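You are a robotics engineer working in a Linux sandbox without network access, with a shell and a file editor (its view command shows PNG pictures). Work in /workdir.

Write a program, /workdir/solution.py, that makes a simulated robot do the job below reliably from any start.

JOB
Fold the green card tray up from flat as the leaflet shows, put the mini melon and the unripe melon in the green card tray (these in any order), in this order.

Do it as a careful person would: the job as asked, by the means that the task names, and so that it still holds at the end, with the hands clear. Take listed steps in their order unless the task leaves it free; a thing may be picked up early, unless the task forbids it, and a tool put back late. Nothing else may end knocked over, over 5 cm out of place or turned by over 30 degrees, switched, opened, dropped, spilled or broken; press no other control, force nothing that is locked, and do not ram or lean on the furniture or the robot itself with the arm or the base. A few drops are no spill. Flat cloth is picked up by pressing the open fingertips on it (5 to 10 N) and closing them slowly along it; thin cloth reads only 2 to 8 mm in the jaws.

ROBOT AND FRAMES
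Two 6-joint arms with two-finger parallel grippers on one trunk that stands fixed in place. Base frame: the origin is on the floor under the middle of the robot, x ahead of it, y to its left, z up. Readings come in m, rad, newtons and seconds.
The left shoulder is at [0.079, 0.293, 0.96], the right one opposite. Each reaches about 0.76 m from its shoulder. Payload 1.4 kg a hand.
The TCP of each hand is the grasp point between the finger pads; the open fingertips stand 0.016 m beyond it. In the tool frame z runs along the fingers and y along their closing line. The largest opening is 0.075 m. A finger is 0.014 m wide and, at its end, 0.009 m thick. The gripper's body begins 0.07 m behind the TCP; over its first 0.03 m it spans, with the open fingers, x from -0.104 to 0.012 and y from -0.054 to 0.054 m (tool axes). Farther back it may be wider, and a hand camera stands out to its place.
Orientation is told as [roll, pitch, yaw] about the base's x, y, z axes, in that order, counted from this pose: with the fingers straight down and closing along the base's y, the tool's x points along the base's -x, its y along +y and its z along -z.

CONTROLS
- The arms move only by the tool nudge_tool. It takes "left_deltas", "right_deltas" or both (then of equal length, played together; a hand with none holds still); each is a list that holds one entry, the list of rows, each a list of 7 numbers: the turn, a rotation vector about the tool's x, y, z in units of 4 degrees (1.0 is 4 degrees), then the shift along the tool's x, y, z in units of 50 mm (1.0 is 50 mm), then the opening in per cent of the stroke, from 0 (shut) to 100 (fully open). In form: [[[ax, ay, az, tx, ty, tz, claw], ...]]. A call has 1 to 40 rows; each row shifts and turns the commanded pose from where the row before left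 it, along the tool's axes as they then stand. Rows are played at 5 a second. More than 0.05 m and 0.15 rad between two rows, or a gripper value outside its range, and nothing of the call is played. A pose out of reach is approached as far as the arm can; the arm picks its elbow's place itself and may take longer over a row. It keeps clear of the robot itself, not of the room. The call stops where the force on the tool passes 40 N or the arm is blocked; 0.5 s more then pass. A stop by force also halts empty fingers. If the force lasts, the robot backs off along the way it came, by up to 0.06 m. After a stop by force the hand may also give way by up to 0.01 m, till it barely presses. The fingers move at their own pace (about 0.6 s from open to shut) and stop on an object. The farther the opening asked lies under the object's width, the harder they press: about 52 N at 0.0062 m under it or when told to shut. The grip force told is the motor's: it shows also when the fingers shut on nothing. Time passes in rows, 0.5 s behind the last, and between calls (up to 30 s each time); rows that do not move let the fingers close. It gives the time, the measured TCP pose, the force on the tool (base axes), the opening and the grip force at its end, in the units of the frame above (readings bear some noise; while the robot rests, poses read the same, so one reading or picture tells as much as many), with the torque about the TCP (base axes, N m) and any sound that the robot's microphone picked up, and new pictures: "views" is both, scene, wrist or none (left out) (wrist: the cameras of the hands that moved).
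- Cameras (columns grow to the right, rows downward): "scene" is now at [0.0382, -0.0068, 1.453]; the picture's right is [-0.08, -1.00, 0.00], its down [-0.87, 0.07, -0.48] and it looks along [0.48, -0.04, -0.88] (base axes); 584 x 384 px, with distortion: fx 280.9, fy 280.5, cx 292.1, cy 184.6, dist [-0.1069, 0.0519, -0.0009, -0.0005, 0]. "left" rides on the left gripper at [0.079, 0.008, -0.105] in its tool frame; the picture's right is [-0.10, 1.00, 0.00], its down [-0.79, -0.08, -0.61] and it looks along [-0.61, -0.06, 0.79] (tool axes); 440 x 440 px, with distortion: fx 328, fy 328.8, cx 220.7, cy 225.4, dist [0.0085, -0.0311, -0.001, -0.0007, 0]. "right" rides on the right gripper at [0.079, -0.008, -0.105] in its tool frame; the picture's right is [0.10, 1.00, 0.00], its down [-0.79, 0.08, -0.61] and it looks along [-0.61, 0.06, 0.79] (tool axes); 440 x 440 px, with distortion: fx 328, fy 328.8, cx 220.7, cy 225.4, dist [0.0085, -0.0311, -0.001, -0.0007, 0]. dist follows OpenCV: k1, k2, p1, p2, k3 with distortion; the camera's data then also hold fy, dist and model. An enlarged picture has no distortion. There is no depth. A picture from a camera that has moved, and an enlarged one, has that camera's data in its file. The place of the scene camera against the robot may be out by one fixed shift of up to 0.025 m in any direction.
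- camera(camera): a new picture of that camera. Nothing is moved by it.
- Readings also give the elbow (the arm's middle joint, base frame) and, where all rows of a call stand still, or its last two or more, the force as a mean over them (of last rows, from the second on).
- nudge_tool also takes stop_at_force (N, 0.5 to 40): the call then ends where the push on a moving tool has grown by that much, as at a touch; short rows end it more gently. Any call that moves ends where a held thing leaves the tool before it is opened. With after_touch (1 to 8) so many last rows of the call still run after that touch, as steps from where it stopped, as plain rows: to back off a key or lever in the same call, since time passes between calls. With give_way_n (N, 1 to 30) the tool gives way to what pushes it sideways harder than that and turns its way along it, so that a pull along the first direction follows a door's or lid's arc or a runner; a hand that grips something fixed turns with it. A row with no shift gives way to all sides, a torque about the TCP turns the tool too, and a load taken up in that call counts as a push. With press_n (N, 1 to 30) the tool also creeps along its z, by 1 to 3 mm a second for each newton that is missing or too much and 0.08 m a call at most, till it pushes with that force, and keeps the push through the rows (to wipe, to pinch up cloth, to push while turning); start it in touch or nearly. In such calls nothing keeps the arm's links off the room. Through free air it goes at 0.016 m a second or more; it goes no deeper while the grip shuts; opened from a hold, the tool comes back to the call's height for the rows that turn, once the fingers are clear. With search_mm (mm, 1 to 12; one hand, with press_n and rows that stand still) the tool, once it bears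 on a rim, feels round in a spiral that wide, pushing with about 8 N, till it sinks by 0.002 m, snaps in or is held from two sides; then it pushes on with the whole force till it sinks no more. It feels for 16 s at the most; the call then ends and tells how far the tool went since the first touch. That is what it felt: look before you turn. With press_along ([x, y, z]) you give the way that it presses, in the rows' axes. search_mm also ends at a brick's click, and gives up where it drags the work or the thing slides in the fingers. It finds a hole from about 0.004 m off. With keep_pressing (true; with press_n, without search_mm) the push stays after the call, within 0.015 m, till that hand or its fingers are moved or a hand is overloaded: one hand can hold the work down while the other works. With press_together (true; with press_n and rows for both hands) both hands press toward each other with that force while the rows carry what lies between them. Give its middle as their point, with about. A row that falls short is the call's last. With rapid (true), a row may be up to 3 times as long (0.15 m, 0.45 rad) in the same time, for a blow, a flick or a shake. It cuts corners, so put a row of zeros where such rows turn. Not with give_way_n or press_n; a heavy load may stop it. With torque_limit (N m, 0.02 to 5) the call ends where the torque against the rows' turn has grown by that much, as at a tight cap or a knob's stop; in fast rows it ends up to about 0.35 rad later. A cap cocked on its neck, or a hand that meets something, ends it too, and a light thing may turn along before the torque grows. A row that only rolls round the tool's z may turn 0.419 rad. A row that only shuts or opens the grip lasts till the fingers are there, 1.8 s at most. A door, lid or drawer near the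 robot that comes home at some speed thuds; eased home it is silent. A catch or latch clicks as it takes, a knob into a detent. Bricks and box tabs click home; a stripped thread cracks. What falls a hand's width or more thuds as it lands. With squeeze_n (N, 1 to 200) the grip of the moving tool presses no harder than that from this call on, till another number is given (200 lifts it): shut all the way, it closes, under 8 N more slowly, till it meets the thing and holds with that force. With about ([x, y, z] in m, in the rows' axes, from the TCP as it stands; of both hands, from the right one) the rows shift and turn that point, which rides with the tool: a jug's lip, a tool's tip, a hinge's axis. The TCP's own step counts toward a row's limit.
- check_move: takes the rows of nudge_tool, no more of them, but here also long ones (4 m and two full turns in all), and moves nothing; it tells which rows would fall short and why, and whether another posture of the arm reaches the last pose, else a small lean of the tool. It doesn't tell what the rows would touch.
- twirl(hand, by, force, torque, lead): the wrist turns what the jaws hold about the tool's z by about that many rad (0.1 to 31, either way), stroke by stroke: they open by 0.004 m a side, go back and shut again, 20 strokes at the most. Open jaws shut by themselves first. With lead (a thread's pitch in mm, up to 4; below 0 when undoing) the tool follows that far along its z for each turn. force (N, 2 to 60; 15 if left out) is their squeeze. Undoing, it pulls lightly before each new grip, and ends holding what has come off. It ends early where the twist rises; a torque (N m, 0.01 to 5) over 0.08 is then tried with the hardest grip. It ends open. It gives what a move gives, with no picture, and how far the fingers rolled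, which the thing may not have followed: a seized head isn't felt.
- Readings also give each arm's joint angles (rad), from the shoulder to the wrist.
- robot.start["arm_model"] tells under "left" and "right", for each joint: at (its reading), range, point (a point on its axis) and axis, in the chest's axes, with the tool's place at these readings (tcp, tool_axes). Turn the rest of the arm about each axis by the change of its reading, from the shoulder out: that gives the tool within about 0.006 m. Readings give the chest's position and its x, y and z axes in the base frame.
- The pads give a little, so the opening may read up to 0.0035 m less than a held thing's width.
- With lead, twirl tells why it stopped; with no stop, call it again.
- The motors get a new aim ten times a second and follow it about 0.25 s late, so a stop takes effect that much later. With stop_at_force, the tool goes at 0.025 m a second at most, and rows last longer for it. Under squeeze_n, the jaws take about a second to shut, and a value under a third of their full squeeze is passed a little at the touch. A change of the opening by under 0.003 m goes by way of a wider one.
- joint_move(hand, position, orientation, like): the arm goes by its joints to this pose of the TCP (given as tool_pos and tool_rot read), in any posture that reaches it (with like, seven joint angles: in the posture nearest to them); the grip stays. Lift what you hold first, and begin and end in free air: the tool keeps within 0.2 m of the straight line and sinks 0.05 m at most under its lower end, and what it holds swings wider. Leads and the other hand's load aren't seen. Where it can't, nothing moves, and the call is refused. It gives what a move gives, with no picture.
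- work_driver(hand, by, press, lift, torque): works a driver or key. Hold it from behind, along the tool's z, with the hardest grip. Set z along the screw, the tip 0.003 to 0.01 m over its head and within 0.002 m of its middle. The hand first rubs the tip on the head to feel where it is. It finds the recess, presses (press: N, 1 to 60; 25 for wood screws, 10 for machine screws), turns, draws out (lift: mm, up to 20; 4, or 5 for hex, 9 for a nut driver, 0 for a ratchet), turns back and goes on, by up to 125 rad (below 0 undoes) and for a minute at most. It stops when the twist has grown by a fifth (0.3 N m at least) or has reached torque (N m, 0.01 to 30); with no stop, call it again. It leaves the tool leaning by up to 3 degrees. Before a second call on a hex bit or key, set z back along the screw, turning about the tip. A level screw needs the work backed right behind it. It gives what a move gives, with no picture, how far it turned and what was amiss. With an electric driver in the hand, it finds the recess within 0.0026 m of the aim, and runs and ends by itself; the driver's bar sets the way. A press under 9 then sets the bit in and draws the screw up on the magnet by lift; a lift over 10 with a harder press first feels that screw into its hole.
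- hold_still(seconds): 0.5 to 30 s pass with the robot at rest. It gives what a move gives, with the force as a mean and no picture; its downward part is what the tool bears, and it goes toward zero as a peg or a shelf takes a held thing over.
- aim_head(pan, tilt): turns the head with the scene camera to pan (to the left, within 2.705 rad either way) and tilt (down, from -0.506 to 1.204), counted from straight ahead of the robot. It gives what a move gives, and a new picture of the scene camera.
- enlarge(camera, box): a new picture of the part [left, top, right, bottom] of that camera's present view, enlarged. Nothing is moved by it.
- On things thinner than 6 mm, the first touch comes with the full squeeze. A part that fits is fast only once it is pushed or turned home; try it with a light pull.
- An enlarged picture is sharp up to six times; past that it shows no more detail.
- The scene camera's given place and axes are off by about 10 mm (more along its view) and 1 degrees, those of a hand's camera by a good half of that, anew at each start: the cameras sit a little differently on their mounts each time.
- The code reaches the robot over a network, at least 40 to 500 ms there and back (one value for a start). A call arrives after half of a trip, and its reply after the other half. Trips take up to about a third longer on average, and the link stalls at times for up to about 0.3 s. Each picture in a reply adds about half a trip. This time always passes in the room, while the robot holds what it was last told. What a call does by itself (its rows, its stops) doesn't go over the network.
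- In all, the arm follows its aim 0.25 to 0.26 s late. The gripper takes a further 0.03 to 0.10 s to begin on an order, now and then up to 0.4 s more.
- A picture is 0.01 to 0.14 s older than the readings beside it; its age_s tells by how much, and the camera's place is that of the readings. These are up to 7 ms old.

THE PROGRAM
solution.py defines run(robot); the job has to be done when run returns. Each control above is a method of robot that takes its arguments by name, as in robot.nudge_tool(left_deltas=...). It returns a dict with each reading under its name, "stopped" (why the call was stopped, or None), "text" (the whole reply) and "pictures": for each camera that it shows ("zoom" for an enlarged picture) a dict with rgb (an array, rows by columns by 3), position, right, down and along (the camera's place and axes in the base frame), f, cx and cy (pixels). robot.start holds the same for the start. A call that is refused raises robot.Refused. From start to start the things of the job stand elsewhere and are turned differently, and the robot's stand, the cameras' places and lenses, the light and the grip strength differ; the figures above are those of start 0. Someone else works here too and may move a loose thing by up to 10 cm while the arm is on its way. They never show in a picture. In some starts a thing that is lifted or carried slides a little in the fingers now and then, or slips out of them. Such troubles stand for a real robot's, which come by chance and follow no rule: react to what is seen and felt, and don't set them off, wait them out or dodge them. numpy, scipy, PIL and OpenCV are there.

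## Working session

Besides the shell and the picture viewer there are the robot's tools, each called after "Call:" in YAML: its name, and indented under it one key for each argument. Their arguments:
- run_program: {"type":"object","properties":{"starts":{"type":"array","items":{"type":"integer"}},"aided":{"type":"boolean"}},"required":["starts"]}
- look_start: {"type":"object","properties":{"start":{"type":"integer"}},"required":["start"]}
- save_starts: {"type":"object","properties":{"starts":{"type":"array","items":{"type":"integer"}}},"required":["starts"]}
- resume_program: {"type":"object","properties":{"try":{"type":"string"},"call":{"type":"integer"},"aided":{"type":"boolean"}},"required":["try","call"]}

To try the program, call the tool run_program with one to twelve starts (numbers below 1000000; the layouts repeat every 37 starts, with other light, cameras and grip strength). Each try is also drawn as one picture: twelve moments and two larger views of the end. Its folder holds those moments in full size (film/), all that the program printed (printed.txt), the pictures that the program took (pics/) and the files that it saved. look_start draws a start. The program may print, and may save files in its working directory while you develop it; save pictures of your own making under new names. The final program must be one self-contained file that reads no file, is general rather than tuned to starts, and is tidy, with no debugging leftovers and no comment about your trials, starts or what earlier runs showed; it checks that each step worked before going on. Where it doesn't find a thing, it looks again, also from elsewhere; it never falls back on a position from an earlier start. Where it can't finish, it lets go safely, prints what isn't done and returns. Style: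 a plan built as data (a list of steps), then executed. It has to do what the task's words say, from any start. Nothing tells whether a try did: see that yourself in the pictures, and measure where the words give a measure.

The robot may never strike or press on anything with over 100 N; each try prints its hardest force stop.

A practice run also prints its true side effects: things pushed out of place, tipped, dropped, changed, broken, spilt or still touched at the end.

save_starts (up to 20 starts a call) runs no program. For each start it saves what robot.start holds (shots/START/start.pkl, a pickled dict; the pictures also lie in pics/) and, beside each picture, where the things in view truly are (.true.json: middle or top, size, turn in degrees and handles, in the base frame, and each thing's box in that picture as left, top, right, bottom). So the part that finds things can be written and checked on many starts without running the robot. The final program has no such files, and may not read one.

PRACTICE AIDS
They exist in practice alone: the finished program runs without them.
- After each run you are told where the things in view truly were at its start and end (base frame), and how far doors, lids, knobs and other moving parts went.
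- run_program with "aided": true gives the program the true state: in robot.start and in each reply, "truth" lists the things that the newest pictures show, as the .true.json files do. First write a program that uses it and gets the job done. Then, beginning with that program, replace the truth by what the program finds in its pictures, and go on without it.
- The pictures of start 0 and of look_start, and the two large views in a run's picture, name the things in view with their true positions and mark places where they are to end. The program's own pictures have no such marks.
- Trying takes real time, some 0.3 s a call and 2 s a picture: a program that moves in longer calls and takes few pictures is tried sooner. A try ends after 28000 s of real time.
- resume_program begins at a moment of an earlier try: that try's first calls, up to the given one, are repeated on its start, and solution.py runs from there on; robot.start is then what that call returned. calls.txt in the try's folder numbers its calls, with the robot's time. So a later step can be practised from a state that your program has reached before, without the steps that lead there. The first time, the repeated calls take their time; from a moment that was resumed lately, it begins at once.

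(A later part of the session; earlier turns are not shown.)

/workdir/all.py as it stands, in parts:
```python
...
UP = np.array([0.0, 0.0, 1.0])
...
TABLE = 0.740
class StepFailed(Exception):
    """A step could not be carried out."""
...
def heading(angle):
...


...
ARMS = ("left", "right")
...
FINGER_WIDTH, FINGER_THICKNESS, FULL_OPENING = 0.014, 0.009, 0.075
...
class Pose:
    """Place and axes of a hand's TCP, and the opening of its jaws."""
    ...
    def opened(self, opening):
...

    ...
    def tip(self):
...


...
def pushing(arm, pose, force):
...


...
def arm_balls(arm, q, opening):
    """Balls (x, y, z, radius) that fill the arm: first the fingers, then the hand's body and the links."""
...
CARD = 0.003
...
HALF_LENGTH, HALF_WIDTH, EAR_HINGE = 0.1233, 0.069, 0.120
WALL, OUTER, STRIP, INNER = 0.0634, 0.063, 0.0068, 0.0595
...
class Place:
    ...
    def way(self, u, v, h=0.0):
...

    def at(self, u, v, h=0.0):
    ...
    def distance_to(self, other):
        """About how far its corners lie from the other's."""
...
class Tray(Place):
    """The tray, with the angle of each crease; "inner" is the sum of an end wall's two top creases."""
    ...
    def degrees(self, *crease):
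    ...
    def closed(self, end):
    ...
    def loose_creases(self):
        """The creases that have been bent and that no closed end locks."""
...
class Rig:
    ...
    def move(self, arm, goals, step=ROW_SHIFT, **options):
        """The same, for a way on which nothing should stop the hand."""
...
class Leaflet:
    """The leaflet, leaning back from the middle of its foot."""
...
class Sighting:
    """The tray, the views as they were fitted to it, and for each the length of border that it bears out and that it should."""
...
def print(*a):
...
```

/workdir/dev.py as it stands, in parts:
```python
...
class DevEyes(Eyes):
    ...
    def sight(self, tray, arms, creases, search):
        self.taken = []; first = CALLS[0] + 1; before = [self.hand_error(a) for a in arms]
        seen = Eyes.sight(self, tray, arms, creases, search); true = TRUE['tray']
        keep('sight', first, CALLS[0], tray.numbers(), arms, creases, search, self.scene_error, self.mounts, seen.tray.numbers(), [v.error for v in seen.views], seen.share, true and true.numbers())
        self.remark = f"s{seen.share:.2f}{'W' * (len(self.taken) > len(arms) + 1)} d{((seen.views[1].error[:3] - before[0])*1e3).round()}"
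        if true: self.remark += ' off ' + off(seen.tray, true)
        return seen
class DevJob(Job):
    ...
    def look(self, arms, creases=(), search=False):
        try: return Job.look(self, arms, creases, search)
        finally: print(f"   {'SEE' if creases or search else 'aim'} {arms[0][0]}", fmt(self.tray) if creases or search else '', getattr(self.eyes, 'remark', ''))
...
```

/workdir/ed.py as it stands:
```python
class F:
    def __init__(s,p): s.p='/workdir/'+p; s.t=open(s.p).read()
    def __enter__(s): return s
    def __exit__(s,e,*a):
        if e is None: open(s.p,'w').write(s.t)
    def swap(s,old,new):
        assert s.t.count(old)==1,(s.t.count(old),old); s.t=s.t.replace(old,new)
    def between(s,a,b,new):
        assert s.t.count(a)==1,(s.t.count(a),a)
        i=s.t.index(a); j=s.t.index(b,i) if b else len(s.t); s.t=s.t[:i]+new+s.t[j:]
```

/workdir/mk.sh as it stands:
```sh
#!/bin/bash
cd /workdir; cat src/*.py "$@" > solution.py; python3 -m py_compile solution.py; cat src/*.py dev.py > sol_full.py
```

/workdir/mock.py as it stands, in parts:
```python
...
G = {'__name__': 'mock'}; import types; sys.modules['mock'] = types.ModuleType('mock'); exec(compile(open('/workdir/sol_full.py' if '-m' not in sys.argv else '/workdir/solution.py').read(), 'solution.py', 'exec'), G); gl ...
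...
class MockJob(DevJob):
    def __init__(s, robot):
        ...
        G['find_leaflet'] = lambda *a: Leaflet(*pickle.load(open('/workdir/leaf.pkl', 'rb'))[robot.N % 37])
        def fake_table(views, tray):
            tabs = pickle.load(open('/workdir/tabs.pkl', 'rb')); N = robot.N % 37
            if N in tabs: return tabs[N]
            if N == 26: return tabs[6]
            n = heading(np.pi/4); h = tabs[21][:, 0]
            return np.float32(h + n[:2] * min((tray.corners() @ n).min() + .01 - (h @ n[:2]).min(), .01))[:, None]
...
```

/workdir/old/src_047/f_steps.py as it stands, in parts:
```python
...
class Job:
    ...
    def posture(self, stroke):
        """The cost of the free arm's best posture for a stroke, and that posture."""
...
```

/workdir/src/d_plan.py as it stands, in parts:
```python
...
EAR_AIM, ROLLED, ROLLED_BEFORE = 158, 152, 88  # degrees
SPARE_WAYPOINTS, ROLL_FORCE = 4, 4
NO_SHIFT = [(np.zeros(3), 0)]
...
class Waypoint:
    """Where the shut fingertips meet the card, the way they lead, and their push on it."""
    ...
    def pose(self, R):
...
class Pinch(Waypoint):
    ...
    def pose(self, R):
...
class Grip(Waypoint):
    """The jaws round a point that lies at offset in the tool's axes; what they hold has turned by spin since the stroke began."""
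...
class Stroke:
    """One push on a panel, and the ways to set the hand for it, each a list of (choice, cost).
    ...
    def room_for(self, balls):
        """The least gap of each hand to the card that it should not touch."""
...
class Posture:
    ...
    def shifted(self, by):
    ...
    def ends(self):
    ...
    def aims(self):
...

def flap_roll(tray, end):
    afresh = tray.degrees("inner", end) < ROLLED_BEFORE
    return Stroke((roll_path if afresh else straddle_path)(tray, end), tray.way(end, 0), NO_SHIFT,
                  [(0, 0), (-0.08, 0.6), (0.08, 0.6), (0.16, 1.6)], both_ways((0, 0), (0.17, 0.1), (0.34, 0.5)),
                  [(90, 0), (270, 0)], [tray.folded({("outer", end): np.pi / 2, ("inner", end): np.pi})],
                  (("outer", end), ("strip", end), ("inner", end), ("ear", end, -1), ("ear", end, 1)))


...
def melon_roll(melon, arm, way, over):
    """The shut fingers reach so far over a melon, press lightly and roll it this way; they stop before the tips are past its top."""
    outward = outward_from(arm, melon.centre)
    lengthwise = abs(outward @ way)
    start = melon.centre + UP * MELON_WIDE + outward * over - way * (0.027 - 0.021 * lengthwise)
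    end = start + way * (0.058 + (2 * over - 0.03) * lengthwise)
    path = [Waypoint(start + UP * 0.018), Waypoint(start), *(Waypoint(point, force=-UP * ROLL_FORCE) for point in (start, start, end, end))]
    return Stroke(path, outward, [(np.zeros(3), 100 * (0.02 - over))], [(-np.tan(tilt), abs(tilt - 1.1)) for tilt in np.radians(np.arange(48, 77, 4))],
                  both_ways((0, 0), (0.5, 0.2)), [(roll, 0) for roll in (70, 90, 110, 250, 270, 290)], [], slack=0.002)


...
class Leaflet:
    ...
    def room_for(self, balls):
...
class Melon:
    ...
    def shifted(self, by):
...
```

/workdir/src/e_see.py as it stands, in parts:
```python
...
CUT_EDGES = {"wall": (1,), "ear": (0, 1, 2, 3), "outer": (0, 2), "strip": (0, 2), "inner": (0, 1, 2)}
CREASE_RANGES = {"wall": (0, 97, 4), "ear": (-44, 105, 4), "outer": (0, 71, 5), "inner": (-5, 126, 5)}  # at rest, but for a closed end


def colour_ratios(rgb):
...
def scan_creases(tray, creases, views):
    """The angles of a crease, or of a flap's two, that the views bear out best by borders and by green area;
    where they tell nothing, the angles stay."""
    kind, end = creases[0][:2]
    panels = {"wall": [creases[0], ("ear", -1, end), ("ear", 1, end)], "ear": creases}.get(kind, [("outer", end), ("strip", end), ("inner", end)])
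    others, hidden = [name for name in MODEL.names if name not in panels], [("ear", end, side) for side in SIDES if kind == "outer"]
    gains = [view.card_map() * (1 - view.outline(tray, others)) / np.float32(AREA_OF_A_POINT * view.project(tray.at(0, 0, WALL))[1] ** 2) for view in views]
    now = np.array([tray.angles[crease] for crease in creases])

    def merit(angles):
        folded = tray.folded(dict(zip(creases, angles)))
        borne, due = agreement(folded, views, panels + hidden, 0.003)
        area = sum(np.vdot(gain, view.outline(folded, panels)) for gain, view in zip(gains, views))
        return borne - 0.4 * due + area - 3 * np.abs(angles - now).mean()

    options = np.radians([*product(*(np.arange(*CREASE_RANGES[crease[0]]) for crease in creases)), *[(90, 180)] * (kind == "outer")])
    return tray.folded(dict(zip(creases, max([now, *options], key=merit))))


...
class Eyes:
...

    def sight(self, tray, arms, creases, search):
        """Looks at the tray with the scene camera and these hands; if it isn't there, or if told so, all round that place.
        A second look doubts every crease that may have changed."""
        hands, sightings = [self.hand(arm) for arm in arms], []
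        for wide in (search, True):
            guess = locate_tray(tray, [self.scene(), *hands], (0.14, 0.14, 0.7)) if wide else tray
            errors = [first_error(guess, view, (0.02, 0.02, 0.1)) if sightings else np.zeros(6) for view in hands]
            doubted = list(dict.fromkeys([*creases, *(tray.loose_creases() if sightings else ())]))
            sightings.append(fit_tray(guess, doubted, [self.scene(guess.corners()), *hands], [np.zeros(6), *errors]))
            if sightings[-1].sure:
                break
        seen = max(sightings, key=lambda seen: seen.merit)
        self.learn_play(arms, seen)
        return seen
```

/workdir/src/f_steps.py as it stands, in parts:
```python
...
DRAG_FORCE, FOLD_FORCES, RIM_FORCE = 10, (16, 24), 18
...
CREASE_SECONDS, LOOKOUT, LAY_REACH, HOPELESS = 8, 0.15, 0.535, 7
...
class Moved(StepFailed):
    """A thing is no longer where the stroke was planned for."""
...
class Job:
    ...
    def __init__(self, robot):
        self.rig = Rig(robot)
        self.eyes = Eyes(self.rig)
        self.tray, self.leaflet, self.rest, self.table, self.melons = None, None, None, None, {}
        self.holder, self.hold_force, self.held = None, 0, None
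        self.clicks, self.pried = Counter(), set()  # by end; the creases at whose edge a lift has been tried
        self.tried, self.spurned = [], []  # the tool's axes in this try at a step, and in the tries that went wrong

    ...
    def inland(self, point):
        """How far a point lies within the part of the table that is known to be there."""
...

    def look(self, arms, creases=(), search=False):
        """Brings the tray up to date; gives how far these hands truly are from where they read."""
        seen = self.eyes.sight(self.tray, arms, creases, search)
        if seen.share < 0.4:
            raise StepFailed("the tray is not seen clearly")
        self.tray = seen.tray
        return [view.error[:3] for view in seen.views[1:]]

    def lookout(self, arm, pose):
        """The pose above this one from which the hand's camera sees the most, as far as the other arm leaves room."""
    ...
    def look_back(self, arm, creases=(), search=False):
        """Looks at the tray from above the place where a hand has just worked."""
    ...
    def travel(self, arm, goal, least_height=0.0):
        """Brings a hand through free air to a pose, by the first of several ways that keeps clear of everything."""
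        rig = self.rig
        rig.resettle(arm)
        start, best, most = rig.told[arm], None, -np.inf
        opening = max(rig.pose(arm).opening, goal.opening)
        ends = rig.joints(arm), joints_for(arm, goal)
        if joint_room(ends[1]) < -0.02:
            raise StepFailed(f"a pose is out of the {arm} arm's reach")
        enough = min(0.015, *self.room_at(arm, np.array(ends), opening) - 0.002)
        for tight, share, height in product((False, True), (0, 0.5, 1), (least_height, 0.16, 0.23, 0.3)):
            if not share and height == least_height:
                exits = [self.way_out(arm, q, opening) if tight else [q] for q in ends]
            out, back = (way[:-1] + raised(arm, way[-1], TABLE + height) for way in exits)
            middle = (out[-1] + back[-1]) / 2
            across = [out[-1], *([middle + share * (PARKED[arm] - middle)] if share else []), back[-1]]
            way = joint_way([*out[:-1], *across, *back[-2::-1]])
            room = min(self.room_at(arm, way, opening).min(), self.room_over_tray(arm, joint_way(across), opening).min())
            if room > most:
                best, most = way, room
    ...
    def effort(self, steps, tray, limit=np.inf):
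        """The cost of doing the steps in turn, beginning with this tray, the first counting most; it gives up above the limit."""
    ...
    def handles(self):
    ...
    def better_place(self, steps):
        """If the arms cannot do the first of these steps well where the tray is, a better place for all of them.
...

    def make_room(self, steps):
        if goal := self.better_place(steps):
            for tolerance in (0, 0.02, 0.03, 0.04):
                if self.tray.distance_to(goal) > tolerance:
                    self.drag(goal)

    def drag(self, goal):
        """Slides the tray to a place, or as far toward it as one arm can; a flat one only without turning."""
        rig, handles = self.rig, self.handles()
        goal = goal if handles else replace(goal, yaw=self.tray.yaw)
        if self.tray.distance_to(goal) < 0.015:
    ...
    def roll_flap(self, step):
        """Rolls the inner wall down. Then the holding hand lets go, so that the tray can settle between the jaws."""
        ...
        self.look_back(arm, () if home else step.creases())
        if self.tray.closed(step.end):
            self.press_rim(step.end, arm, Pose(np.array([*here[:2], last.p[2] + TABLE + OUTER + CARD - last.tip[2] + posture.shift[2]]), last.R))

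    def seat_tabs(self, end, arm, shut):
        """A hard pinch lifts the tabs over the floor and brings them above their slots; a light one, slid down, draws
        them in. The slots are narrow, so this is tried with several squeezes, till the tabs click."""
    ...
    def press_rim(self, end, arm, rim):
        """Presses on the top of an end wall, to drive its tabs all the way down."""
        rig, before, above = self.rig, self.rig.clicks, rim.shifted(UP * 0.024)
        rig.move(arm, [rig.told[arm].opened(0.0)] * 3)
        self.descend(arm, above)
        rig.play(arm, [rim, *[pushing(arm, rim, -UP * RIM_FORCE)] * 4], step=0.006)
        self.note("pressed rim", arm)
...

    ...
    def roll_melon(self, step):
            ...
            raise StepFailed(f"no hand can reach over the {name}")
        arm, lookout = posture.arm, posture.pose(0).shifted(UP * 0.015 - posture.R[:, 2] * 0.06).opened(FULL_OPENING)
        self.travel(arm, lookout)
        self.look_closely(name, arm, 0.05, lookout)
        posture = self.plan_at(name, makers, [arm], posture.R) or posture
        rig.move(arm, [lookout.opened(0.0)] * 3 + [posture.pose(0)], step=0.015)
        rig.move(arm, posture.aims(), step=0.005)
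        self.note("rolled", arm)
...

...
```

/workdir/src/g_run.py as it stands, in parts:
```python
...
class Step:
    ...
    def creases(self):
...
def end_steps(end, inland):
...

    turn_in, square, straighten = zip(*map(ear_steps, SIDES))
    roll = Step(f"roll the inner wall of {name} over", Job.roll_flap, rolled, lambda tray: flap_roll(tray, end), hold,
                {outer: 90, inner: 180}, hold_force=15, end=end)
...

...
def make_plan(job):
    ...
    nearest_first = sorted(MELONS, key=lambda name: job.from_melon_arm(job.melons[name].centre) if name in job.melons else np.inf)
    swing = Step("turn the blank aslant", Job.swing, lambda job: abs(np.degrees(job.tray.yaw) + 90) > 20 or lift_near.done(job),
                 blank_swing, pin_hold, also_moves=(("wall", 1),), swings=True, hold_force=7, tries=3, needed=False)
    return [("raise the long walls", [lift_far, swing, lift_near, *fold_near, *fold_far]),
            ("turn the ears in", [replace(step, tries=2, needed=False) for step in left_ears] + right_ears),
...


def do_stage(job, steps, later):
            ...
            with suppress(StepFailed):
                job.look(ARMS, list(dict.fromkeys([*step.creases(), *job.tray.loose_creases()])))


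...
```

```bash
cd /workdir; python3 tr.py 054 64 'roll.*left' 'slide|pick' | cut -c1-700; tail -5 runs/054_start64/printed.txt; python3 tr.py 056 131 'lift the flap|lift flap' | cut -c1-600 | head -14
```

```text
--- 64
#442 874s roll inner wall of left end over; aim r E+++4; aim l E+++4; hold [81 -2] l at [-204 3 85] z(.00,.00) x-90; pushed l [-110 -0 28] F[0 0 6] w31.6 (.356,.149,-88) W87,90 [-1 E92,94 O90 I148(t99)] [+1 E90,90 O90 I179(t81)]; pinched l [-116 -1 29] F[2 2 2] w8.9 O89.9 I178.8(t70); pressed l [-117 -2 25] F[1 1 16] w9.1 O89.7 I18.4(t81); pressed l [-117 -3 21] F[1 2 22] w9.4 O89.7 I18.3(t81); pinched l [-120 2 28] F[0 -0 0] w8.8 O9.0 I18.3(t82); pressed l [-120 2 25] F[-0 3 19] w8.8 O9.2 I18.3(t82); pressed l [-121 -1 23] F[0 1 28] w8.8 O9.3 I18.4(t82); pinched l [-121 2 27] F[1 0 -0] w8.8 O9.1 I18.4(t82); pressed l [-121 1 20] F[0 0 8] w9.5 O89.9 I18.4(t82); pressed l [-121 0 19] F[0 1 16
#505 965s seat tabs of left end; aim r E-++8 E+++4; aim l W-+4 E-++8 E+++4; hold [81 -0] l at [-121 2 37] z(.00,.00) x-90; pushed l [-111 1 23] F[-0 -1 -0] w29.2 (.353,.150,-88) W87,90 [-1 E90,90 O90 I179(t90)] [+1 E90,90 O90 I179(t81)]; pinched l [-120 1 25] F[1 2 -1] w8.8 O89.9 I18.4(t90); pressed l [-122 0 21] F[0 0 19] w8.7 O9.4 I18.4(t90); pressed l [-121 -1 19] F[0 2 22] w8.8 O9.4 I18.4(t90); pinched l [-122 2 24] F[1 1 -0] w8.7 O89.9 I18.4(t90); pressed l [-121 1 21] F[-0 -2 19] w8.7 O9.3 I18.4(t90); pressed l [-122 0 20] F[-0 1 26] w8.7 O9.4 I18.4(t90); pinched l [-121 1 26] F[-1 1 -0] w8.6 O89.9 I18.5(t89); pressed l [-122 1 21] F[1 2 15] w9.5 O9.2 I18.5(t89); pressed l [-122 0 17] 
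#567 1046s seat tabs of left end; aim r E-++8 E+++4; aim l W-+4 E-++7 E+++4; hold [82 -2] l at [-121 2 37] z(.00,.00) x-90; pushed l [-111 2 23] F[-0 -1 -1] w28.9 (.351,.152,-89) W87,90 [-1 E90,90 O90 I179(t91)] [+1 E90,90 O90 I179(t81)]; pinched l [-121 3 25] F[0 2 -0] w8.4 O89.9 I18.5(t91); pressed l [-121 2 21] F[1 3 16] w9.1 O9.4 I18.5(t91); pressed l [-121 1 19] F[-0 2 23] w9.2 O9.4 I18.5(t91); pinched l [-122 2 25] F[0 1 1] w9.0 O89.9 I18.5(t90); pressed l [-121 2 21] F[-0 1 18] w9.0 O9.4 I18.5(t90); pressed l [-122 -1 19] F[1 -0 28] w9.0 O9.4 I18.4(t90); pinched l [-121 2 24] F[1 0 -1] w8.6 O89.8 I18.4(t89); pressed l [-121 2 20] F[1 -0 15] w9.3 O9.3 I18.4(t89); pressed l [-122 1 17] 
--- 131
#343 821s lift flap of right end; aim r E-++9; hold [-43 1] r at [245 -3 -2] z(.10,.00) x-90; at edge 4 dz -8 False r [250 1 -6] F[9 -1 -0] w.2; lifted r [200 1 83] F[1 -2 -1] w.2 (.377,.081,-99) W86,92 [-1 E95,99] [+1 E88,91]; SEE r (.385,.073,-100) W87,92 [-1 E94,108 O0 I3(t1)] [+1 E89,92 O2 I-3(t-0)] E-++9
#361 drag to (.379,.043,-100) ; aim l E-++9; SEE l (.383,.047,-97) W92,93 [-1 E94,108 O-1 I3(t1)] [+1 E88,90 O3 I-2(t-0)] s.85W off 10mm E-++9
#377 880s lift flap of right end; aim l E-++9; aim r E-++9; hold [-5 0] r at [246 -3 -2] z(.10,-.00) x-90; at edge 4 dz -8 False r [251 1 -7] F[9 -0 -0] w.0; lifted r [201 2 81] F[1 -1 -2] w.0 (.376,.053,-97) W92,92 [-1 E94,99] [+1 E88,91]; SEE r (.384,.045,-97) W93,93 [-1 E94,108 O1 I4(t1)] [+1 E88,91] E-++9
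#402 drag to (.388,.079,-97) W; aim l E-++9; SEE l (.392,.075,-96) W92,93 [-1 E94,108 O0 I3(t1)] [+1 E88,90 O2 I2(t-0)] s.88W off 10mm E-++9
#418 948s lift flap of right end; aim l E-++9; aim r E-++9; hold [-5 -0] r at [245 -4 -2] z(.10,-.00) x-90; at edge 5 dz -8 False r [249 -1 -7] F[9 -1 -1] w.1; lifted r [199 1 83] F[2 -2 -1] w.1 (.385,.081,-96) W92,91 [-1 E94,99] [+1 E88,91]; SEE r (.394,.073,-96) W93,93 [-1 E94,108 O0 I3(t1)] [+1 E88,91 O-1 I3(t0)] E-++9
#443 drag to (.390,.043,-96) W; aim l E-++9; SEE l (.394,.047,-93) W92,93 [-1 E94,108 O-1 I3(t1)] [+1 E87,91 O0 I4(t0)] s.83W off 11mm E-++9
#459 1017s lift flap of right end; aim l E-++9; aim r E-++9; hold [-4 -0] r at [246 -3 -2] z(.10,-.00) x-90; at edge 4 dz -8 False r [250 0 -8] F[7 4 -2] w.2; lifted r [210 -1 82] F[3 1 1] w.2 (.386,.052,-93) W92,91 [+1 E88,91 O31 I27(t14)]; SEE r (.395,.045,-94) W91,94 [-1 E94,108 O-1 I3(t1)] [+1 E87,92 O5 I3(t-0)] E-++9
#485 1057s raise outer wall of right end; aim l E-++9; aim r E-++9; hold [-40 -0] r at [250 -2 -2] z(-.20,-.00) x-149; pushed r [100 -4 104] F[3 -3 3] w.0 (.386,.052,-93) W92,91 [+1 E90,91 O90 I23(t13)]; SEE r (.395,.045,-94) W91,94 [-1 E95,108 O1 I4(t1)] [+1 E88,90 O47 I9(t1)] E-++9
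#512 drag to (.395,.045,-104) ; aim l E-++9; SEE l (.399,.050,-98) W93,92 [-1 E95,108 O-1 I3(t1)] [+1 E88,90 O46 I9(t1)] s.87W off 9mm E-++9
#528 1153s roll inner wall of right end over; aim l E-++9; aim r E-++9; hold [-40 0] r at [198 -3 82] z(-.16,-.00) x-90; pushed r [96 -3 23] F[-1 -0 4] w32.3 (.392,.055,-98) W91,91 [+1 E90,90 O89 I150(t98)]; pinched r [107 -4 24] F[-1 0 3] w15.5 O89.2 I17.5(t77); pressed r [107 -6 21] F[1 -0 16] w15.4 O89.2 I17.8(t76); pressed r [107 -7 21] F[2 -0 20] w15.4 O89.2 I17.9(t76); pinched r [113 -4 21] F[-3 2 -1] w15.7 O89.3 I171.4(t75); pressed r [113 -5 17] F[1 1 10] w15.7 O89.3 I171.7(t74); pressed r [113 -5 16] F[4 -0 17] w15.7 O89.3 I171.9(t74); pinched r [114 -2 20] F[-4 1 0] w1.3 O89.7 I177.2
#588 1254s seat tabs of right end; !! arms cannot reach that part of tray; SEE l (.402,.060,-99) W92,92 [-1 E73,73 O-1 I3(t0)] [+1 E88,90 O65 I113(t53)] E---21 E-+-25 O++13
#598 1288s roll inner wall of right end over; aim l E---21 E-+-25 O++12; aim r E---21 E-+-25 O++11; hold [-78 -0] r at [107 -5 49] z(-.00,.17) x-90; pushed r [88 -3 24] F[-7 2 -1] w62.0 (.396,.081,-98) W91,90 [+1 E89,89 O72 I119(t24)]; pinched r [105 -2 26] F[-3 2 1] w6.3 O72.8 I118.5(t14); pressed r [104 -2 21] F[2 -3 10] w61.1 O72.6 I118.7(t18); pressed r [104 -2 21] F[0 -2 14] w61.1 O72.6 I118.7(t18); pinched r [106 -2 26] F[-1 0 -0] w6.9 O72.6 I118.7(t19); pressed r [105 -2 22] F[3 -2 8] w61.5 O72.6 I118.8(t20); pressed r [105 -2 21] F[-0 -1 15] w61.5 O72.7 I118.8(t20); pinched r [107 -2 2
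#653 1387s roll inner wall of right end over; !! arms cannot reach that part of tray; SEE l (.406,.057,-100) W92,91 [-1 E93,91 O0 I3(t0)] [+1 E-3,80 O54 I100(t31)] E+--91 E++-10
```

```bash
cd /workdir; cat > t55.py <<'E'
import re,glob,sys
for p in sorted(glob.glob('runs/0[5-9]*_start*/trace.txt')):
    if p[5:8]<(sys.argv[1] if len(sys.argv)>1 else '051'): continue
    t=open(p).read(); pos=None
    for x in t.split('== '):
        if 'pinched' in x and 'roll' in x.split('\n')[0]:
            e='R' if 'right end' in x.split('\n')[0] else 'L'
            po=re.search(r'posture (\w) at [^z]*z(\([^)]*\)) x(-?\d+)',x); pin=re.findall(r'pinched \w \[([^]]*)\] F[^w]*w([\d.]+)(?:[^\n]*\(t(-?\d+)\))?',x)
            tr=re.search(r'pushed[^\n]*? (\(0\.\S*\)) (W\S*)(.*)',x)
            ears=tr and re.search(r'\[%s1 (E\S*)'%('\\+' if e=='R' else '-'),tr[3])
            print(p[5:-10].replace('_start',' '),e,po[1],po[2].replace('0.','.'),po[3],tr and tr[1].replace('0.','.')+' '+tr[2]+' '+ears[1],f"{x.count('pinched')}p{x.count('click')}c",' '.join(f'w{float(w):.0f}t{t}' for _,w,t in pin))
E
python3 t55.py | sort -k9,9
```

```text
056 131 R r (-.00,.17) -90 (.396,.081,-98) W91,90 E89,89 5p0c w60t14 w61t19 w60t14 w60t13 w61t17
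051 21 L l (-.00,.17) -90 (.390,-.056,-75) W91,91 E90,90 1p2c w9t78
051 21 R r (.00,.00) -90 (.376,-.015,-71) W86,91 E90,90 1p2c w9t69
051 48 R r (.00,.00) -90 (.397,.039,-98) W90,91 E90,90 1p2c w8t74
051 51 R r (-.08,.00) -90 (.364,.119,-81) W88,91 E90,90 5p2c w9t70 w9t69 w8t71 w8t79 w9t80
051 56 R r (-.00,.17) -90 (.428,.170,-97) W91,86 E90,90 4p2c w8t69 w9t78 w8t77 w8t78
054 59 L l (.00,.00) -90 (.375,-.037,-71) W90,91 E90,90 3p2c w8t71 w8t70 w9t78
054 64 R r (-.08,.17) -91 (.355,.145,-87) W87,87 E90,90 1p2c w8t70
054 72 L l (.00,.00) -90 (.359,.010,-76) W90,90 E90,90 1p2c w8t70
054 79 R r (.00,.00) -90 (.373,.030,-69) W88,88 E90,90 1p2c w8t70
054 88 L l (.00,.00) -90 (.361,.125,-85) W87,86 E90,90 1p2c w8t70
056 122 R r (.00,.00) -90 (.395,.052,-87) W89,88 E90,90 2p2c w9t69 w9t81
056 131 R r (-.16,-.00) -90 (.392,.055,-98) W91,91 E90,90 5p0c w16t77 w16t75 w10t70 w10t70 w10t70
051 50 R r (.00,-.17) -90 (.328,.052,-79) W88,91 E90,91 3p2c w8t70 w9t80 w8t80
054 39 L l (.00,.00) -90 (.442,.064,-80) W91,86 E90,91 1p2c w8t70
054 46 L l (.00,.00) -90 (.413,.125,-94) W91,90 E90,91 1p2c w8t69
054 88 R r (.00,.00) -90 (.356,.126,-83) W86,86 E90,91 1p2c w8t67
056 139 L l (.00,.00) -90 (.440,-.002,-94) W90,91 E90,91 1p2c w8t70
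051 56 L l (.00,.00) -90 (.435,.172,-97) W91,86 E90,92 1p2c w8t69
056 125 L l (.00,.00) -90 (.377,.083,-89) W91,88 E90,92 1p2c w8t70
051 50 L l (.00,.00) -90 (.331,.053,-81) W88,90 E90,93 2p2c w9t70 w9t69
056 117 R r (.00,.00) -90 (.388,.140,-87) W86,91 E90,94 5p0c w9t69 w8t70 w8t67 w9t74 w9t77
051 43 R r (-.00,.17) -90 (.395,.160,-88) W91,86 E91,90 5p0c w8t69 w8t77 w8t76 w9t76 w9t78
056 122 L l (.00,.00) -90 (.385,.049,-82) W89,87 E91,90 1p2c w8t71
051 41 R r (-.08,.17) -91 (.375,.066,-85) W90,90 E91,91 3p2c w9t70 w9t70 w8t69
054 72 R r (.00,.00) -90 (.353,.014,-74) W90,90 E91,91 1p2c w8t70
054 74 L l (.00,.00) -90 (.408,.022,-93) W86,86 E91,91 1p2c w8t70
056 114 R r (-.08,-.00) -90 (.344,.111,-96) W91,91 E91,91 3p2c w8t70 w8t70 w8t71
051 41 L l (.00,.00) -90 (.385,.059,-88) W90,89 E91,92 2p2c w9t70 w9t80
056 117 L l (.00,.00) -90 (.408,.166,-91) W86,90 E91,93 4p2c w8t69 w8t68 w8t68 w8t75
056 125 R r (.00,.00) -90 (.373,.080,-86) W86,91 E91,94 5p2c w8t70 w9t70 w8t70 w8t75 w9t76
056 128 L l (.00,.00) -90 (.385,.070,-81) W87,90 E91,94 1p2c w8t70
056 137 R r (.00,.17) -90 (.409,.137,-87) W86,91 E91,94 1p2c w8t69
051 73 R l (-.08,-.17) 91 (.375,-.002,96) W91,91 E92,90 3p2c w10t70 w10t70 w9t69
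054 74 R r (.00,.00) -90 (.410,.018,-94) W86,90 E92,90 1p2c w8t70
056 137 L l (.00,.00) -90 (.409,.139,-87) W91,91 E92,91 1p2c w9t70
054 64 L l (.00,.00) -90 (.356,.149,-88) W87,90 E92,94 5p0c w9t70 w9t82 w9t82 w8t82 w9t82
056 114 L l (.00,.00) -90 (.346,.104,-97) W91,91 E92,94 1p2c w8t70
056 128 R r (.00,.00) -90 (.383,.066,-80) W87,90 E92,94 1p2c w8t69
051 21 L l (.00,.00) -90 (.386,-.040,-73) W91,91 E93,94 5p0c w8t69 w8t68 w8t68 w8t66 w9t77
051 45 L l (.00,.00) -90 (.427,.110,-93) W89,91 E93,94 4p2c w8t71 w9t70 w8t67 w8t75
051 48 L l (.00,.00) -90 (.390,.043,-93) W88,91 E93,94 1p2c w9t71
054 59 R r (.00,.00) -90 (.373,-.044,-70) W90,91 E93,94 1p2c w8t70
051 73 L r (.00,.00) 90 (.375,.003,97) W91,91 E94,90 1p2c w9t70
054 69 R r (.00,.00) -90 (.382,.081,-109) W85,77 E94,90 5p0c w22t32 w8t58 w8t57 w8t58 w8t58
054 79 L l (.00,.00) -90 (.427,.030,-65) W91,86 E94,91 1p2c w8t70
056 123 L l (.00,.00) -90 (.387,.009,-96) W91,91 E94,91 1p2c w8t70
051 45 R r (.00,.00) -90 (.423,.104,-93) W90,91 E94,92 1p2c w8t74
056 139 R r (.00,.00) -90 (.433,-.004,-91) W90,86 E94,92 1p2c w8t70
051 51 L l (.00,.00) -90 (.370,.114,-85) W90,91 E94,94 1p2c w8t70
054 39 R r (.00,.00) -90 (.397,.122,-87) W90,91 E94,94 2p2c w8t70 w9t81
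054 46 R r (.00,.00) -90 (.414,.120,-94) W91,91 E94,94 1p2c w8t70
056 123 R r (.00,.00) -90 (.387,.006,-96) W91,91 E94,94 1p2c w8t70
```

```bash
cd /workdir; cat > ed18.py <<'E'
from ed import F
with F('src/d_plan.py') as f:
    f.swap('''def flap_roll(tray, end):
    afresh = tray.degrees("inner", end) < ROLLED_BEFORE
    return Stroke((roll_path if afresh else straddle_path)(tray, end), tray.way(end, 0), NO_SHIFT,''',
'''def flap_roll(tray, end, inland):
    """The end needs table under it, to bear the push on its tabs."""
    afresh = tray.degrees("inner", end) < ROLLED_BEFORE
    unsupported = np.interp(inland(tray.at(end * HALF_LENGTH, 0)), [0.01, 0.04], [3, 0])
    return Stroke((roll_path if afresh else straddle_path)(tray, end), tray.way(end, 0), [(np.zeros(3), unsupported)],''')
    f.swap('''    path = [Waypoint(start + UP * 0.018), Waypoint(start), *(Waypoint(point, force=-UP * ROLL_FORCE) for point in (start, start, end, end))]
''','''    path = [Grip(start + UP * 0.033, opening=FULL_OPENING, offset=(0, 0, 0.076)), Waypoint(start + UP * 0.018), Waypoint(start),
            *(Waypoint(point, force=-UP * ROLL_FORCE) for point in (start, start, end, end))]
''')
    f.swap('''    """The shut fingers reach so far over a melon, press lightly and roll it this way; they stop before the tips are past its top."""''',
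'''    """After a look with open jaws, the shut fingers reach so far over a melon, press lightly and roll it this way;
    they stop before the tips are past its top."""''')
with F('src/f_steps.py') as f:
    f.swap('''        arm, lookout = posture.arm, posture.pose(0).shifted(UP * 0.015 - posture.R[:, 2] * 0.06).opened(FULL_OPENING)
''','''        arm, lookout = posture.arm, posture.pose(0)
''')
    f.swap('''        rig.move(arm, [lookout.opened(0.0)] * 3 + [posture.pose(0)], step=0.015)
        rig.move(arm, posture.aims(), step=0.005)''','''        rig.move(arm, [lookout.opened(0.0)] * 3 + [posture.pose(1)], step=0.015)
        rig.move(arm, posture.aims()[1:], step=0.005)''')
    f.swap('''            raise StepFailed(f"a pose is out of the {arm} arm's reach")
        enough =''','''            raise StepFailed(f"a pose is out of the {arm} arm's reach")
        if self.leaflet and self.leaflet.room_for(arm_balls(arm, ends[1], goal.opening)).min() < 0:
            raise StepFailed(f"the leaflet is in the {arm} hand's way")
        enough =''')
    f.swap('''        self.holder, self.hold_force, self.held = None, 0, None
''','''        self.holder, self.hold_force, self.held, self.cornered = None, 0, None, False
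''')
    f.swap('''    def make_room(self, steps):
        if goal := self.better_place(steps):
            for tolerance in (0, 0.02, 0.03, 0.04):
                if self.tray.distance_to(goal) > tolerance:
                    self.drag(goal)
''','''    def make_room(self, steps):
        """Slides the tray to a better place, if need be. A flat blank for which there is none is noted as cornered."""
        if goal := self.better_place(steps):
            for tolerance in (0, 0.02, 0.03, 0.04):
                if self.tray.distance_to(goal) > tolerance:
                    self.drag(goal)
        if steps[0].needed and not self.handles() and not self.cornered and self.effort(steps[:1], self.tray) >= HOPELESS ** 2:
            self.cornered = True
            raise Moved("the blank has no room for this step")
''')
    f.swap('''        if self.tray.closed(step.end):
            self.press_rim(step.end, arm, Pose(np.array([*here[:2], last.p[2] + TABLE + OUTER + CARD - last.tip[2] + posture.shift[2]]), last.R))
''','''        if self.tray.closed(step.end):
            self.press_rim(step.end, arm, Pose(np.array([*here[:2], last.p[2] + TABLE + OUTER + CARD - last.tip[2] + posture.shift[2]]), last.R))
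        if self.tray.closed(step.end) and not self.clicks[step.end]:
            self.look_back(arm, step.creases(), search=True)
''')
    f.swap('''        """Presses on the top of an end wall, to drive its tabs all the way down."""
        rig, before, above = self.rig, self.rig.clicks, rim.shifted(UP * 0.024)
''','''        """Presses on the top of an end wall, to drive its tabs all the way down; also a little inward, if they do not hold it yet."""
        rig, before, above = self.rig, self.rig.clicks, rim.shifted(UP * 0.024)
        force = self.tray.way(0 if self.clicks[end] else -end * 3, 0, -RIM_FORCE)
''')
    f.swap("pushing(arm, rim, -UP * RIM_FORCE)","pushing(arm, rim, force)")
    f.swap('''    def look(self, arms, creases=(), search=False):
        """Brings the tray up to date; gives how far these hands truly are from where they read."""
        seen = self.eyes.sight(self.tray, arms, creases, search)''','''    def look(self, arms, creases=(), search=False, twice=False):
        """Brings the tray up to date; gives how far these hands truly are from where they read."""
        seen = self.eyes.sight(self.tray, arms, creases, search, twice)''')
with F('src/e_see.py') as f:
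    f.swap('''    def sight(self, tray, arms, creases, search):''','''    def sight(self, tray, arms, creases, search, twice):''')
    f.swap("            if sightings[-1].sure:\n","            if sightings[-1].sure and not twice:\n")
    f.swap('''    options = np.radians([*product(*(np.arange(*CREASE_RANGES[crease[0]]) for crease in creases)), *[(90, 180)] * (kind == "outer")])
''','''    ranges = [PENNED_EAR] if kind == "ear" and tray.degrees("outer", end) > 24 else [CREASE_RANGES[crease[0]] for crease in creases]
    options = np.radians([*product(*(np.arange(*span) for span in ranges)), *[(90, 180)] * (kind == "outer")])
''')
    f.swap('''  # at rest, but for a closed end
''','''  # at rest, but for a closed end
PENNED_EAR = (84, 105, 4)  # behind a raised outer wall
''')
with F('src/g_run.py') as f:
    f.swap("lambda tray: flap_roll(tray, end), hold","lambda tray: flap_roll(tray, end, inland), hold")
    f.swap("job.look(ARMS, list(dict.fromkeys([*step.creases(), *job.tray.loose_creases()])))","job.look(ARMS, list(dict.fromkeys([*step.creases(), *job.tray.loose_creases()])), twice=True)")
    f.swap("> 20 or lift_near.done(job),","> 20 or lift_near.done(job) or job.handles(),")
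    f.swap('''    return [("raise the long walls", [lift_far, swing, lift_near,''','''    handle = replace(fold_far[0], name="fold the far long wall first, to carry the tray by it", needed=False,
                     done=lambda job: not job.cornered or job.handles())
    return [("raise the long walls", [lift_far, handle, swing, lift_near,''')
with F('dev.py') as f:
    f.swap("def sight(self, tray, arms, creases, search):","def sight(self, tray, arms, creases, search, twice):")
    f.swap("Eyes.sight(self, tray, arms, creases, search)","Eyes.sight(self, tray, arms, creases, search, twice)")
    f.swap("def look(self, arms, creases=(), search=False):","def look(self, arms, creases=(), search=False, twice=False):")
    f.swap("Job.look(self, arms, creases, search)","Job.look(self, arms, creases, search, twice)")
E
python3 ed18.py; ./mk.sh dev.py; python3 tr.py 056 124 | cut -c1-420 | head -14; nproc
```

```text
--- 124
survey (.306,.146,-57) W1,-2 share .92 10mm scene [-7 -1 -16 -12 -13 -1] mounts {'l': [-9.0, -2.0, -3.0], 'r': [2.0, 6.0, 2.0]}; melons m [.557 -.155 .771] off [9 2 -1] 0 u [.562 -.056 .772] off [9 2 -0] 0; leaflet [.417 .278] 42 [-.006 -.008]
#23 31s lift far W; hold [45 -15] l at [51 129 -5] z(-.13,.10) x-179; at edge 2 dz 1 True l [53 136 2] F[2 6 5] w.0; lifted l [54 117 42] F[4 10 -2] w.0 (.298,.147,-58) W0,37 ; SEE l (.305,.145,-57) W2,12 [+1 E2,-1]
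#46 103s lift near W; hold [86 24] r at [71 -135 3] z(-.25,-.10) x179; at edge 4 dz 2 True r [73 -140 7] F[0 -10 -1] w.0; lifted r [73 -119 52] F[2 -11 0] w.0 (.298,.146,-58) W49,13 ; SEE r (.304,.145,-57) W20,11
#74 151s fold near W; hold [48 23] r at [90 -132 7] z(-.37,.09) x-178; pushed r [98 -109 47] F[1 -23 7] w.0 (.298,.145,-58) W61,13 ; STOP #97 stopped in row 5 (right hand): arm was blocked (hand on something outside); comman; !! right hand was stopped: stopped in row 5 (right hand): arm was blocked (hand on something outside); commanded pose is now measured one; SEE l (.306,.143,-57) W31,11 [-1 E-12,0] [+1 E1,-1] W--
#108 207s fold near W; aim l E---12; aim r E---12; hold [48 10] r at [90 -128 19] z(-.36,.22) x-175; pushed r [95 -109 46] F[4 -22 11] w.0 (.298,.144,-57) W61,13 ; STOP #125 row4 r 40N; !! right hand was stopped: row4 r 40N; SEE l (.306,.142,-57) W33,11 [-1 E-12,0 O1 I-3(t-0)] [+1 E1,-2 O0 I-3(t-0)] W--28 E---12
#136 254s fold near W; aim l E---12; aim r E---12; hold [48 10] r at [90 -127 21] z(-.36,.22) x-175; pushed r [94 -109 46] F[2 -21 11] w.1 (.298,.144,-57) W61,13 ; STOP #153 row5 r 40N; !! right hand was stopped: row5 r 40N; SEE l (.306,.142,-57) W33,11 [-1 E-12,0 O2 I-4(t-0)] [+1 E1,-2 O0 I-3(t-0)] W--28 E---12
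#164 301s fold near W; aim l E---12; aim r E---12; hold [47 11] r at [90 -127 21] z(-.36,.22) x-175; pushed r [94 -109 45] F[4 -23 11] w.0 (.298,.144,-57) W61,13 ; STOP #181 row5 r 42N; !! right hand was stopped: row5 r 42N; SEE l (.306,.141,-57) W32,12 [-1 E-12,0 O2 I-5(t-0)] [+1 E1,-2 O1 I-3(t-0)] W--29 E---12; Stopped: could not fold near W Not done: raise Ws; turn ears in; close right end; close left end; bring t
2
```

```bash
cd /workdir; python3 - <<'E'
from ed import F
with F('mock.py') as f:
    f.swap("        def fake_table(","""        if os.environ.get('LEAF'): x, y, w = map(float, os.environ['LEAF'].split(',')); G['find_leaflet'] = lambda *a: Leaflet(np.array([x, y, TABLE]), heading(np.radians(w)))
        if os.environ.get('TRAY'): X, Y, W = map(float, os.environ['TRAY'].split(',')); e.calibrate = lambda arms, hands: Sighting(Tray(X, Y, np.radians(W)), [V]*7, np.full(7, 99), np.full(7, 99))
        def fake_table(""")
E
(LEAF=.417,.278,42 TRAY=.305,.145,-57 timeout 560 python3 mock.py 13 -v > m13.txt 2>&1 &  timeout 560 python3 mock.py 14 -v > m14.txt 2>&1; wait); grep -E "==|Trouble|Stopped|MOVED|MOCK|cpu" m13.txt | cut -c1-110 | tr '\n' ';'; echo; grep -E -A60 "roll the (mini|unripe)" m14.txt | cut -c1-130 | head -50
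```

```text
13 (0.297,0.147,-58)  163s cpu 85 costs 2 2 inf inf inf inf inf inf    melons m [ 0.548 -0.157  0.772] u [ 0.5;== #14 28s lift the far long wall;   MOVED the blank has no room for this step l [ 83. 157. 150.] F[0. 0. 0.] w0.0;== #31 drag to (0.275,0.085,-57) W;== #43 89s fold the far long wall first, to carry the tray by it;== #67 137s lift the near long wall;Trouble in trying to lift the near long wall: the arms cannot reach that part of the tray;== #74 150s lift the near long wall;Trouble in trying to lift the near long wall: the arms cannot reach that part of the tray;== #76 152s lift the near long wall;Trouble in trying to lift the near long wall: the arms cannot reach that part of the tray;== #78 154s lift the near long wall;Trouble in trying to lift the near long wall: the arms cannot reach that part of the tray;== #80 156s lift the near long wall;Trouble in trying to lift the near long wall: the arms cannot reach that part of the tray;== #82 158s lift the near long wall;Trouble in trying to lift the near long wall: the arms cannot reach that part of the tray;Stopped: could not lift the near long wall. Not done: raise the long walls; turn the ears in; close the right ;
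== #326 686s roll the unripe melon nearer
   melons m [0.396 0.072 0.782] u [0.769 0.079 0.772]
   roll l 0/33 tilt 68 slope 67 cam 0.1 skew 23
   close [0. 0. 0.] False
   roll l 0/33 tilt 68 slope 67 cam 0.1 skew 23
MOCK roll u 700.0
   rolled l [178. 375.  68.] F[0. 0. 0.] w0.0
   melons m [0.396 0.072 0.782] u [0.753 0.049 0.772]
== #331 709s roll the unripe melon nearer
   melons m [0.396 0.072 0.782] u [0.753 0.049 0.772]
   roll l 0/33 tilt 64 slope 63 cam 0.1 skew 27
   close [0. 0. 0.] False
   roll l 0/33 tilt 64 slope 63 cam 0.1 skew 27
MOCK roll u 722.0
   rolled l [202. 352.  68.] F[0. 0. 0.] w0.0
   melons m [0.396 0.072 0.782] u [0.736 0.02  0.772]
== #336 731s roll the unripe melon nearer
   melons m [0.396 0.072 0.782] u [0.736 0.02  0.772]
   roll l 0/33 tilt 64 slope 64 cam 0.0 skew 26
   close [0. 0. 0.] False
   roll l 0/33 tilt 64 slope 64 cam 0.0 skew 26
MOCK roll u 744.0
   rolled l [227. 330.  67.] F[0. 0. 0.] w0.0
   melons m [0.396 0.072 0.782] u [ 0.72  -0.01   0.772]
== #341 753s pick up the unripe melon
   melons m [0.396 0.072 0.782] u [ 0.72  -0.01   0.772]
   grasp l 8/15 tilt 57 slope 18 cam -0.8 skew 8
   close [0. 0. 0.] False
   grasp l 8/15 tilt 57 slope 18 cam -0.8 skew 8
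   stage 1 lag [0. 0. 0.] now [ 0.  0. -0.] l [179. 273.  60.] F[0. 0. 0.] w75.0
   close [0. 0. 0.] False
   grasp l 8/15 tilt 57 slope 18 cam -0.8 skew 8
   stage 2 lag [0. 0. 0.] now [ 0.  0. -0.] l [193. 291.  45.] F[0. 0. 0.] w75.0
   close [0. 0. 0.] False
   grasp l 8/15 tilt 57 slope 18 cam -0.8 skew 8
   stage 3 lag [0. 0. 0.] now [ 0.  0. -0.] l [208. 309.  30.] F[0. 0. 0.] w75.0
   gripped l [209. 308.  30.] F[0. 0. 0.] w53.0
   risen l [213. 314.  90.] F[0. 0. 0.] w53.0
== #348 766s lay the unripe melon in the tray
   aim l  
   laid -10 l [-45. -17.  22.] F[0. 0. 9.] w53.0
   aim l  
   melons m [0.396 0.072 0.782] u [0.335 0.154 0.777]
```

```bash
cd /workdir; cat t46.py; python3 st.py 051 | grep "^50"; python3 tr.py 051 50 | head -3 | cut -c1-400
```

```text
import sys; sys.argv=sys.argv[:1]
exec(open('mock.py').read().split("if __name__ == '__main__'")[0])
R=Robot(13); job=MockJob(R); job.survey(); plan=make_plan(job)
print(job.leaflet, job.rest)
job.tray=Tray(.327,.027,np.radians(-78)).folded({('wall',-1):1.5,('wall',1):1.5})
steps=[s for s in plan[1][1] if s.name.startswith('turn')]
for yaw in (-108,-98,-88,-78,-68,-58,-48,-38,-28):
    print(yaw)
    for x in (.39,.36,.33,.30):
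        row=[]
        for y in (.09,.06,.03,0,-.03,-.06,-.09):
            t=replace(job.tray,x=x,y=y,yaw=np.radians(yaw))
            row.append(''.join(f"{min(job.effort([s],t)**.5,7):.0f}" for s in steps) if job.may_stand(t) else '  . ')
        print('  ',x,*row)
50 L13 1670s liftfW D(27,05,-58) foldfW D(30,20,-48) liftnW liftnW D(38,12,-38) liftnW!!(right hand did not get where it ) D(41,-02,-56) D(42,-03,-54) foldnW D(36,06,-83) nEL D(33,03,-82) D(32,05,-80) fEL nER fER strnW liftR liftR liftR raiseR rollR[3p2c] liftL liftL raiseL rollL[2p2c] pickm!!(right hand was stopped: stopped ) pickm!!(right hand was stopped: stopped ) pickm!!(right hand was stopped: stopped ) pickm!!(right hand was stopped: stopped ) pickm!!(right hand was stopped: stopped ) pickm!!(right hand was stopped: stopped ) STOPPED
--- 50
survey (.307,.146,-58) W0,-2 share .92 11mm scene [-12 0 11 -7 -13 -1] mounts {'l': [-3.0, 4.0, 11.0], 'r': [-.0, 2.0, 5.0]}; melons m [.552 -.158 .782] off [4 -1 10] 1 u [.563 -.057 .771] off [10 1 -1] -3; leaflet [.419 .278] 42 [-.008 -.008]
#23 31s lift far W; hold [46 -13] l at [51 129 -5] z(-.13,.10) x-179; at edge 2 dz 1 True l [52 136 2] F[-2 4 6] w.0; lifted l [52 116 41] F[-0 9 -2] w.0 (.298,.147,-58) W0,37 ; SEE l (.307,.145,-58) W3,13
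```

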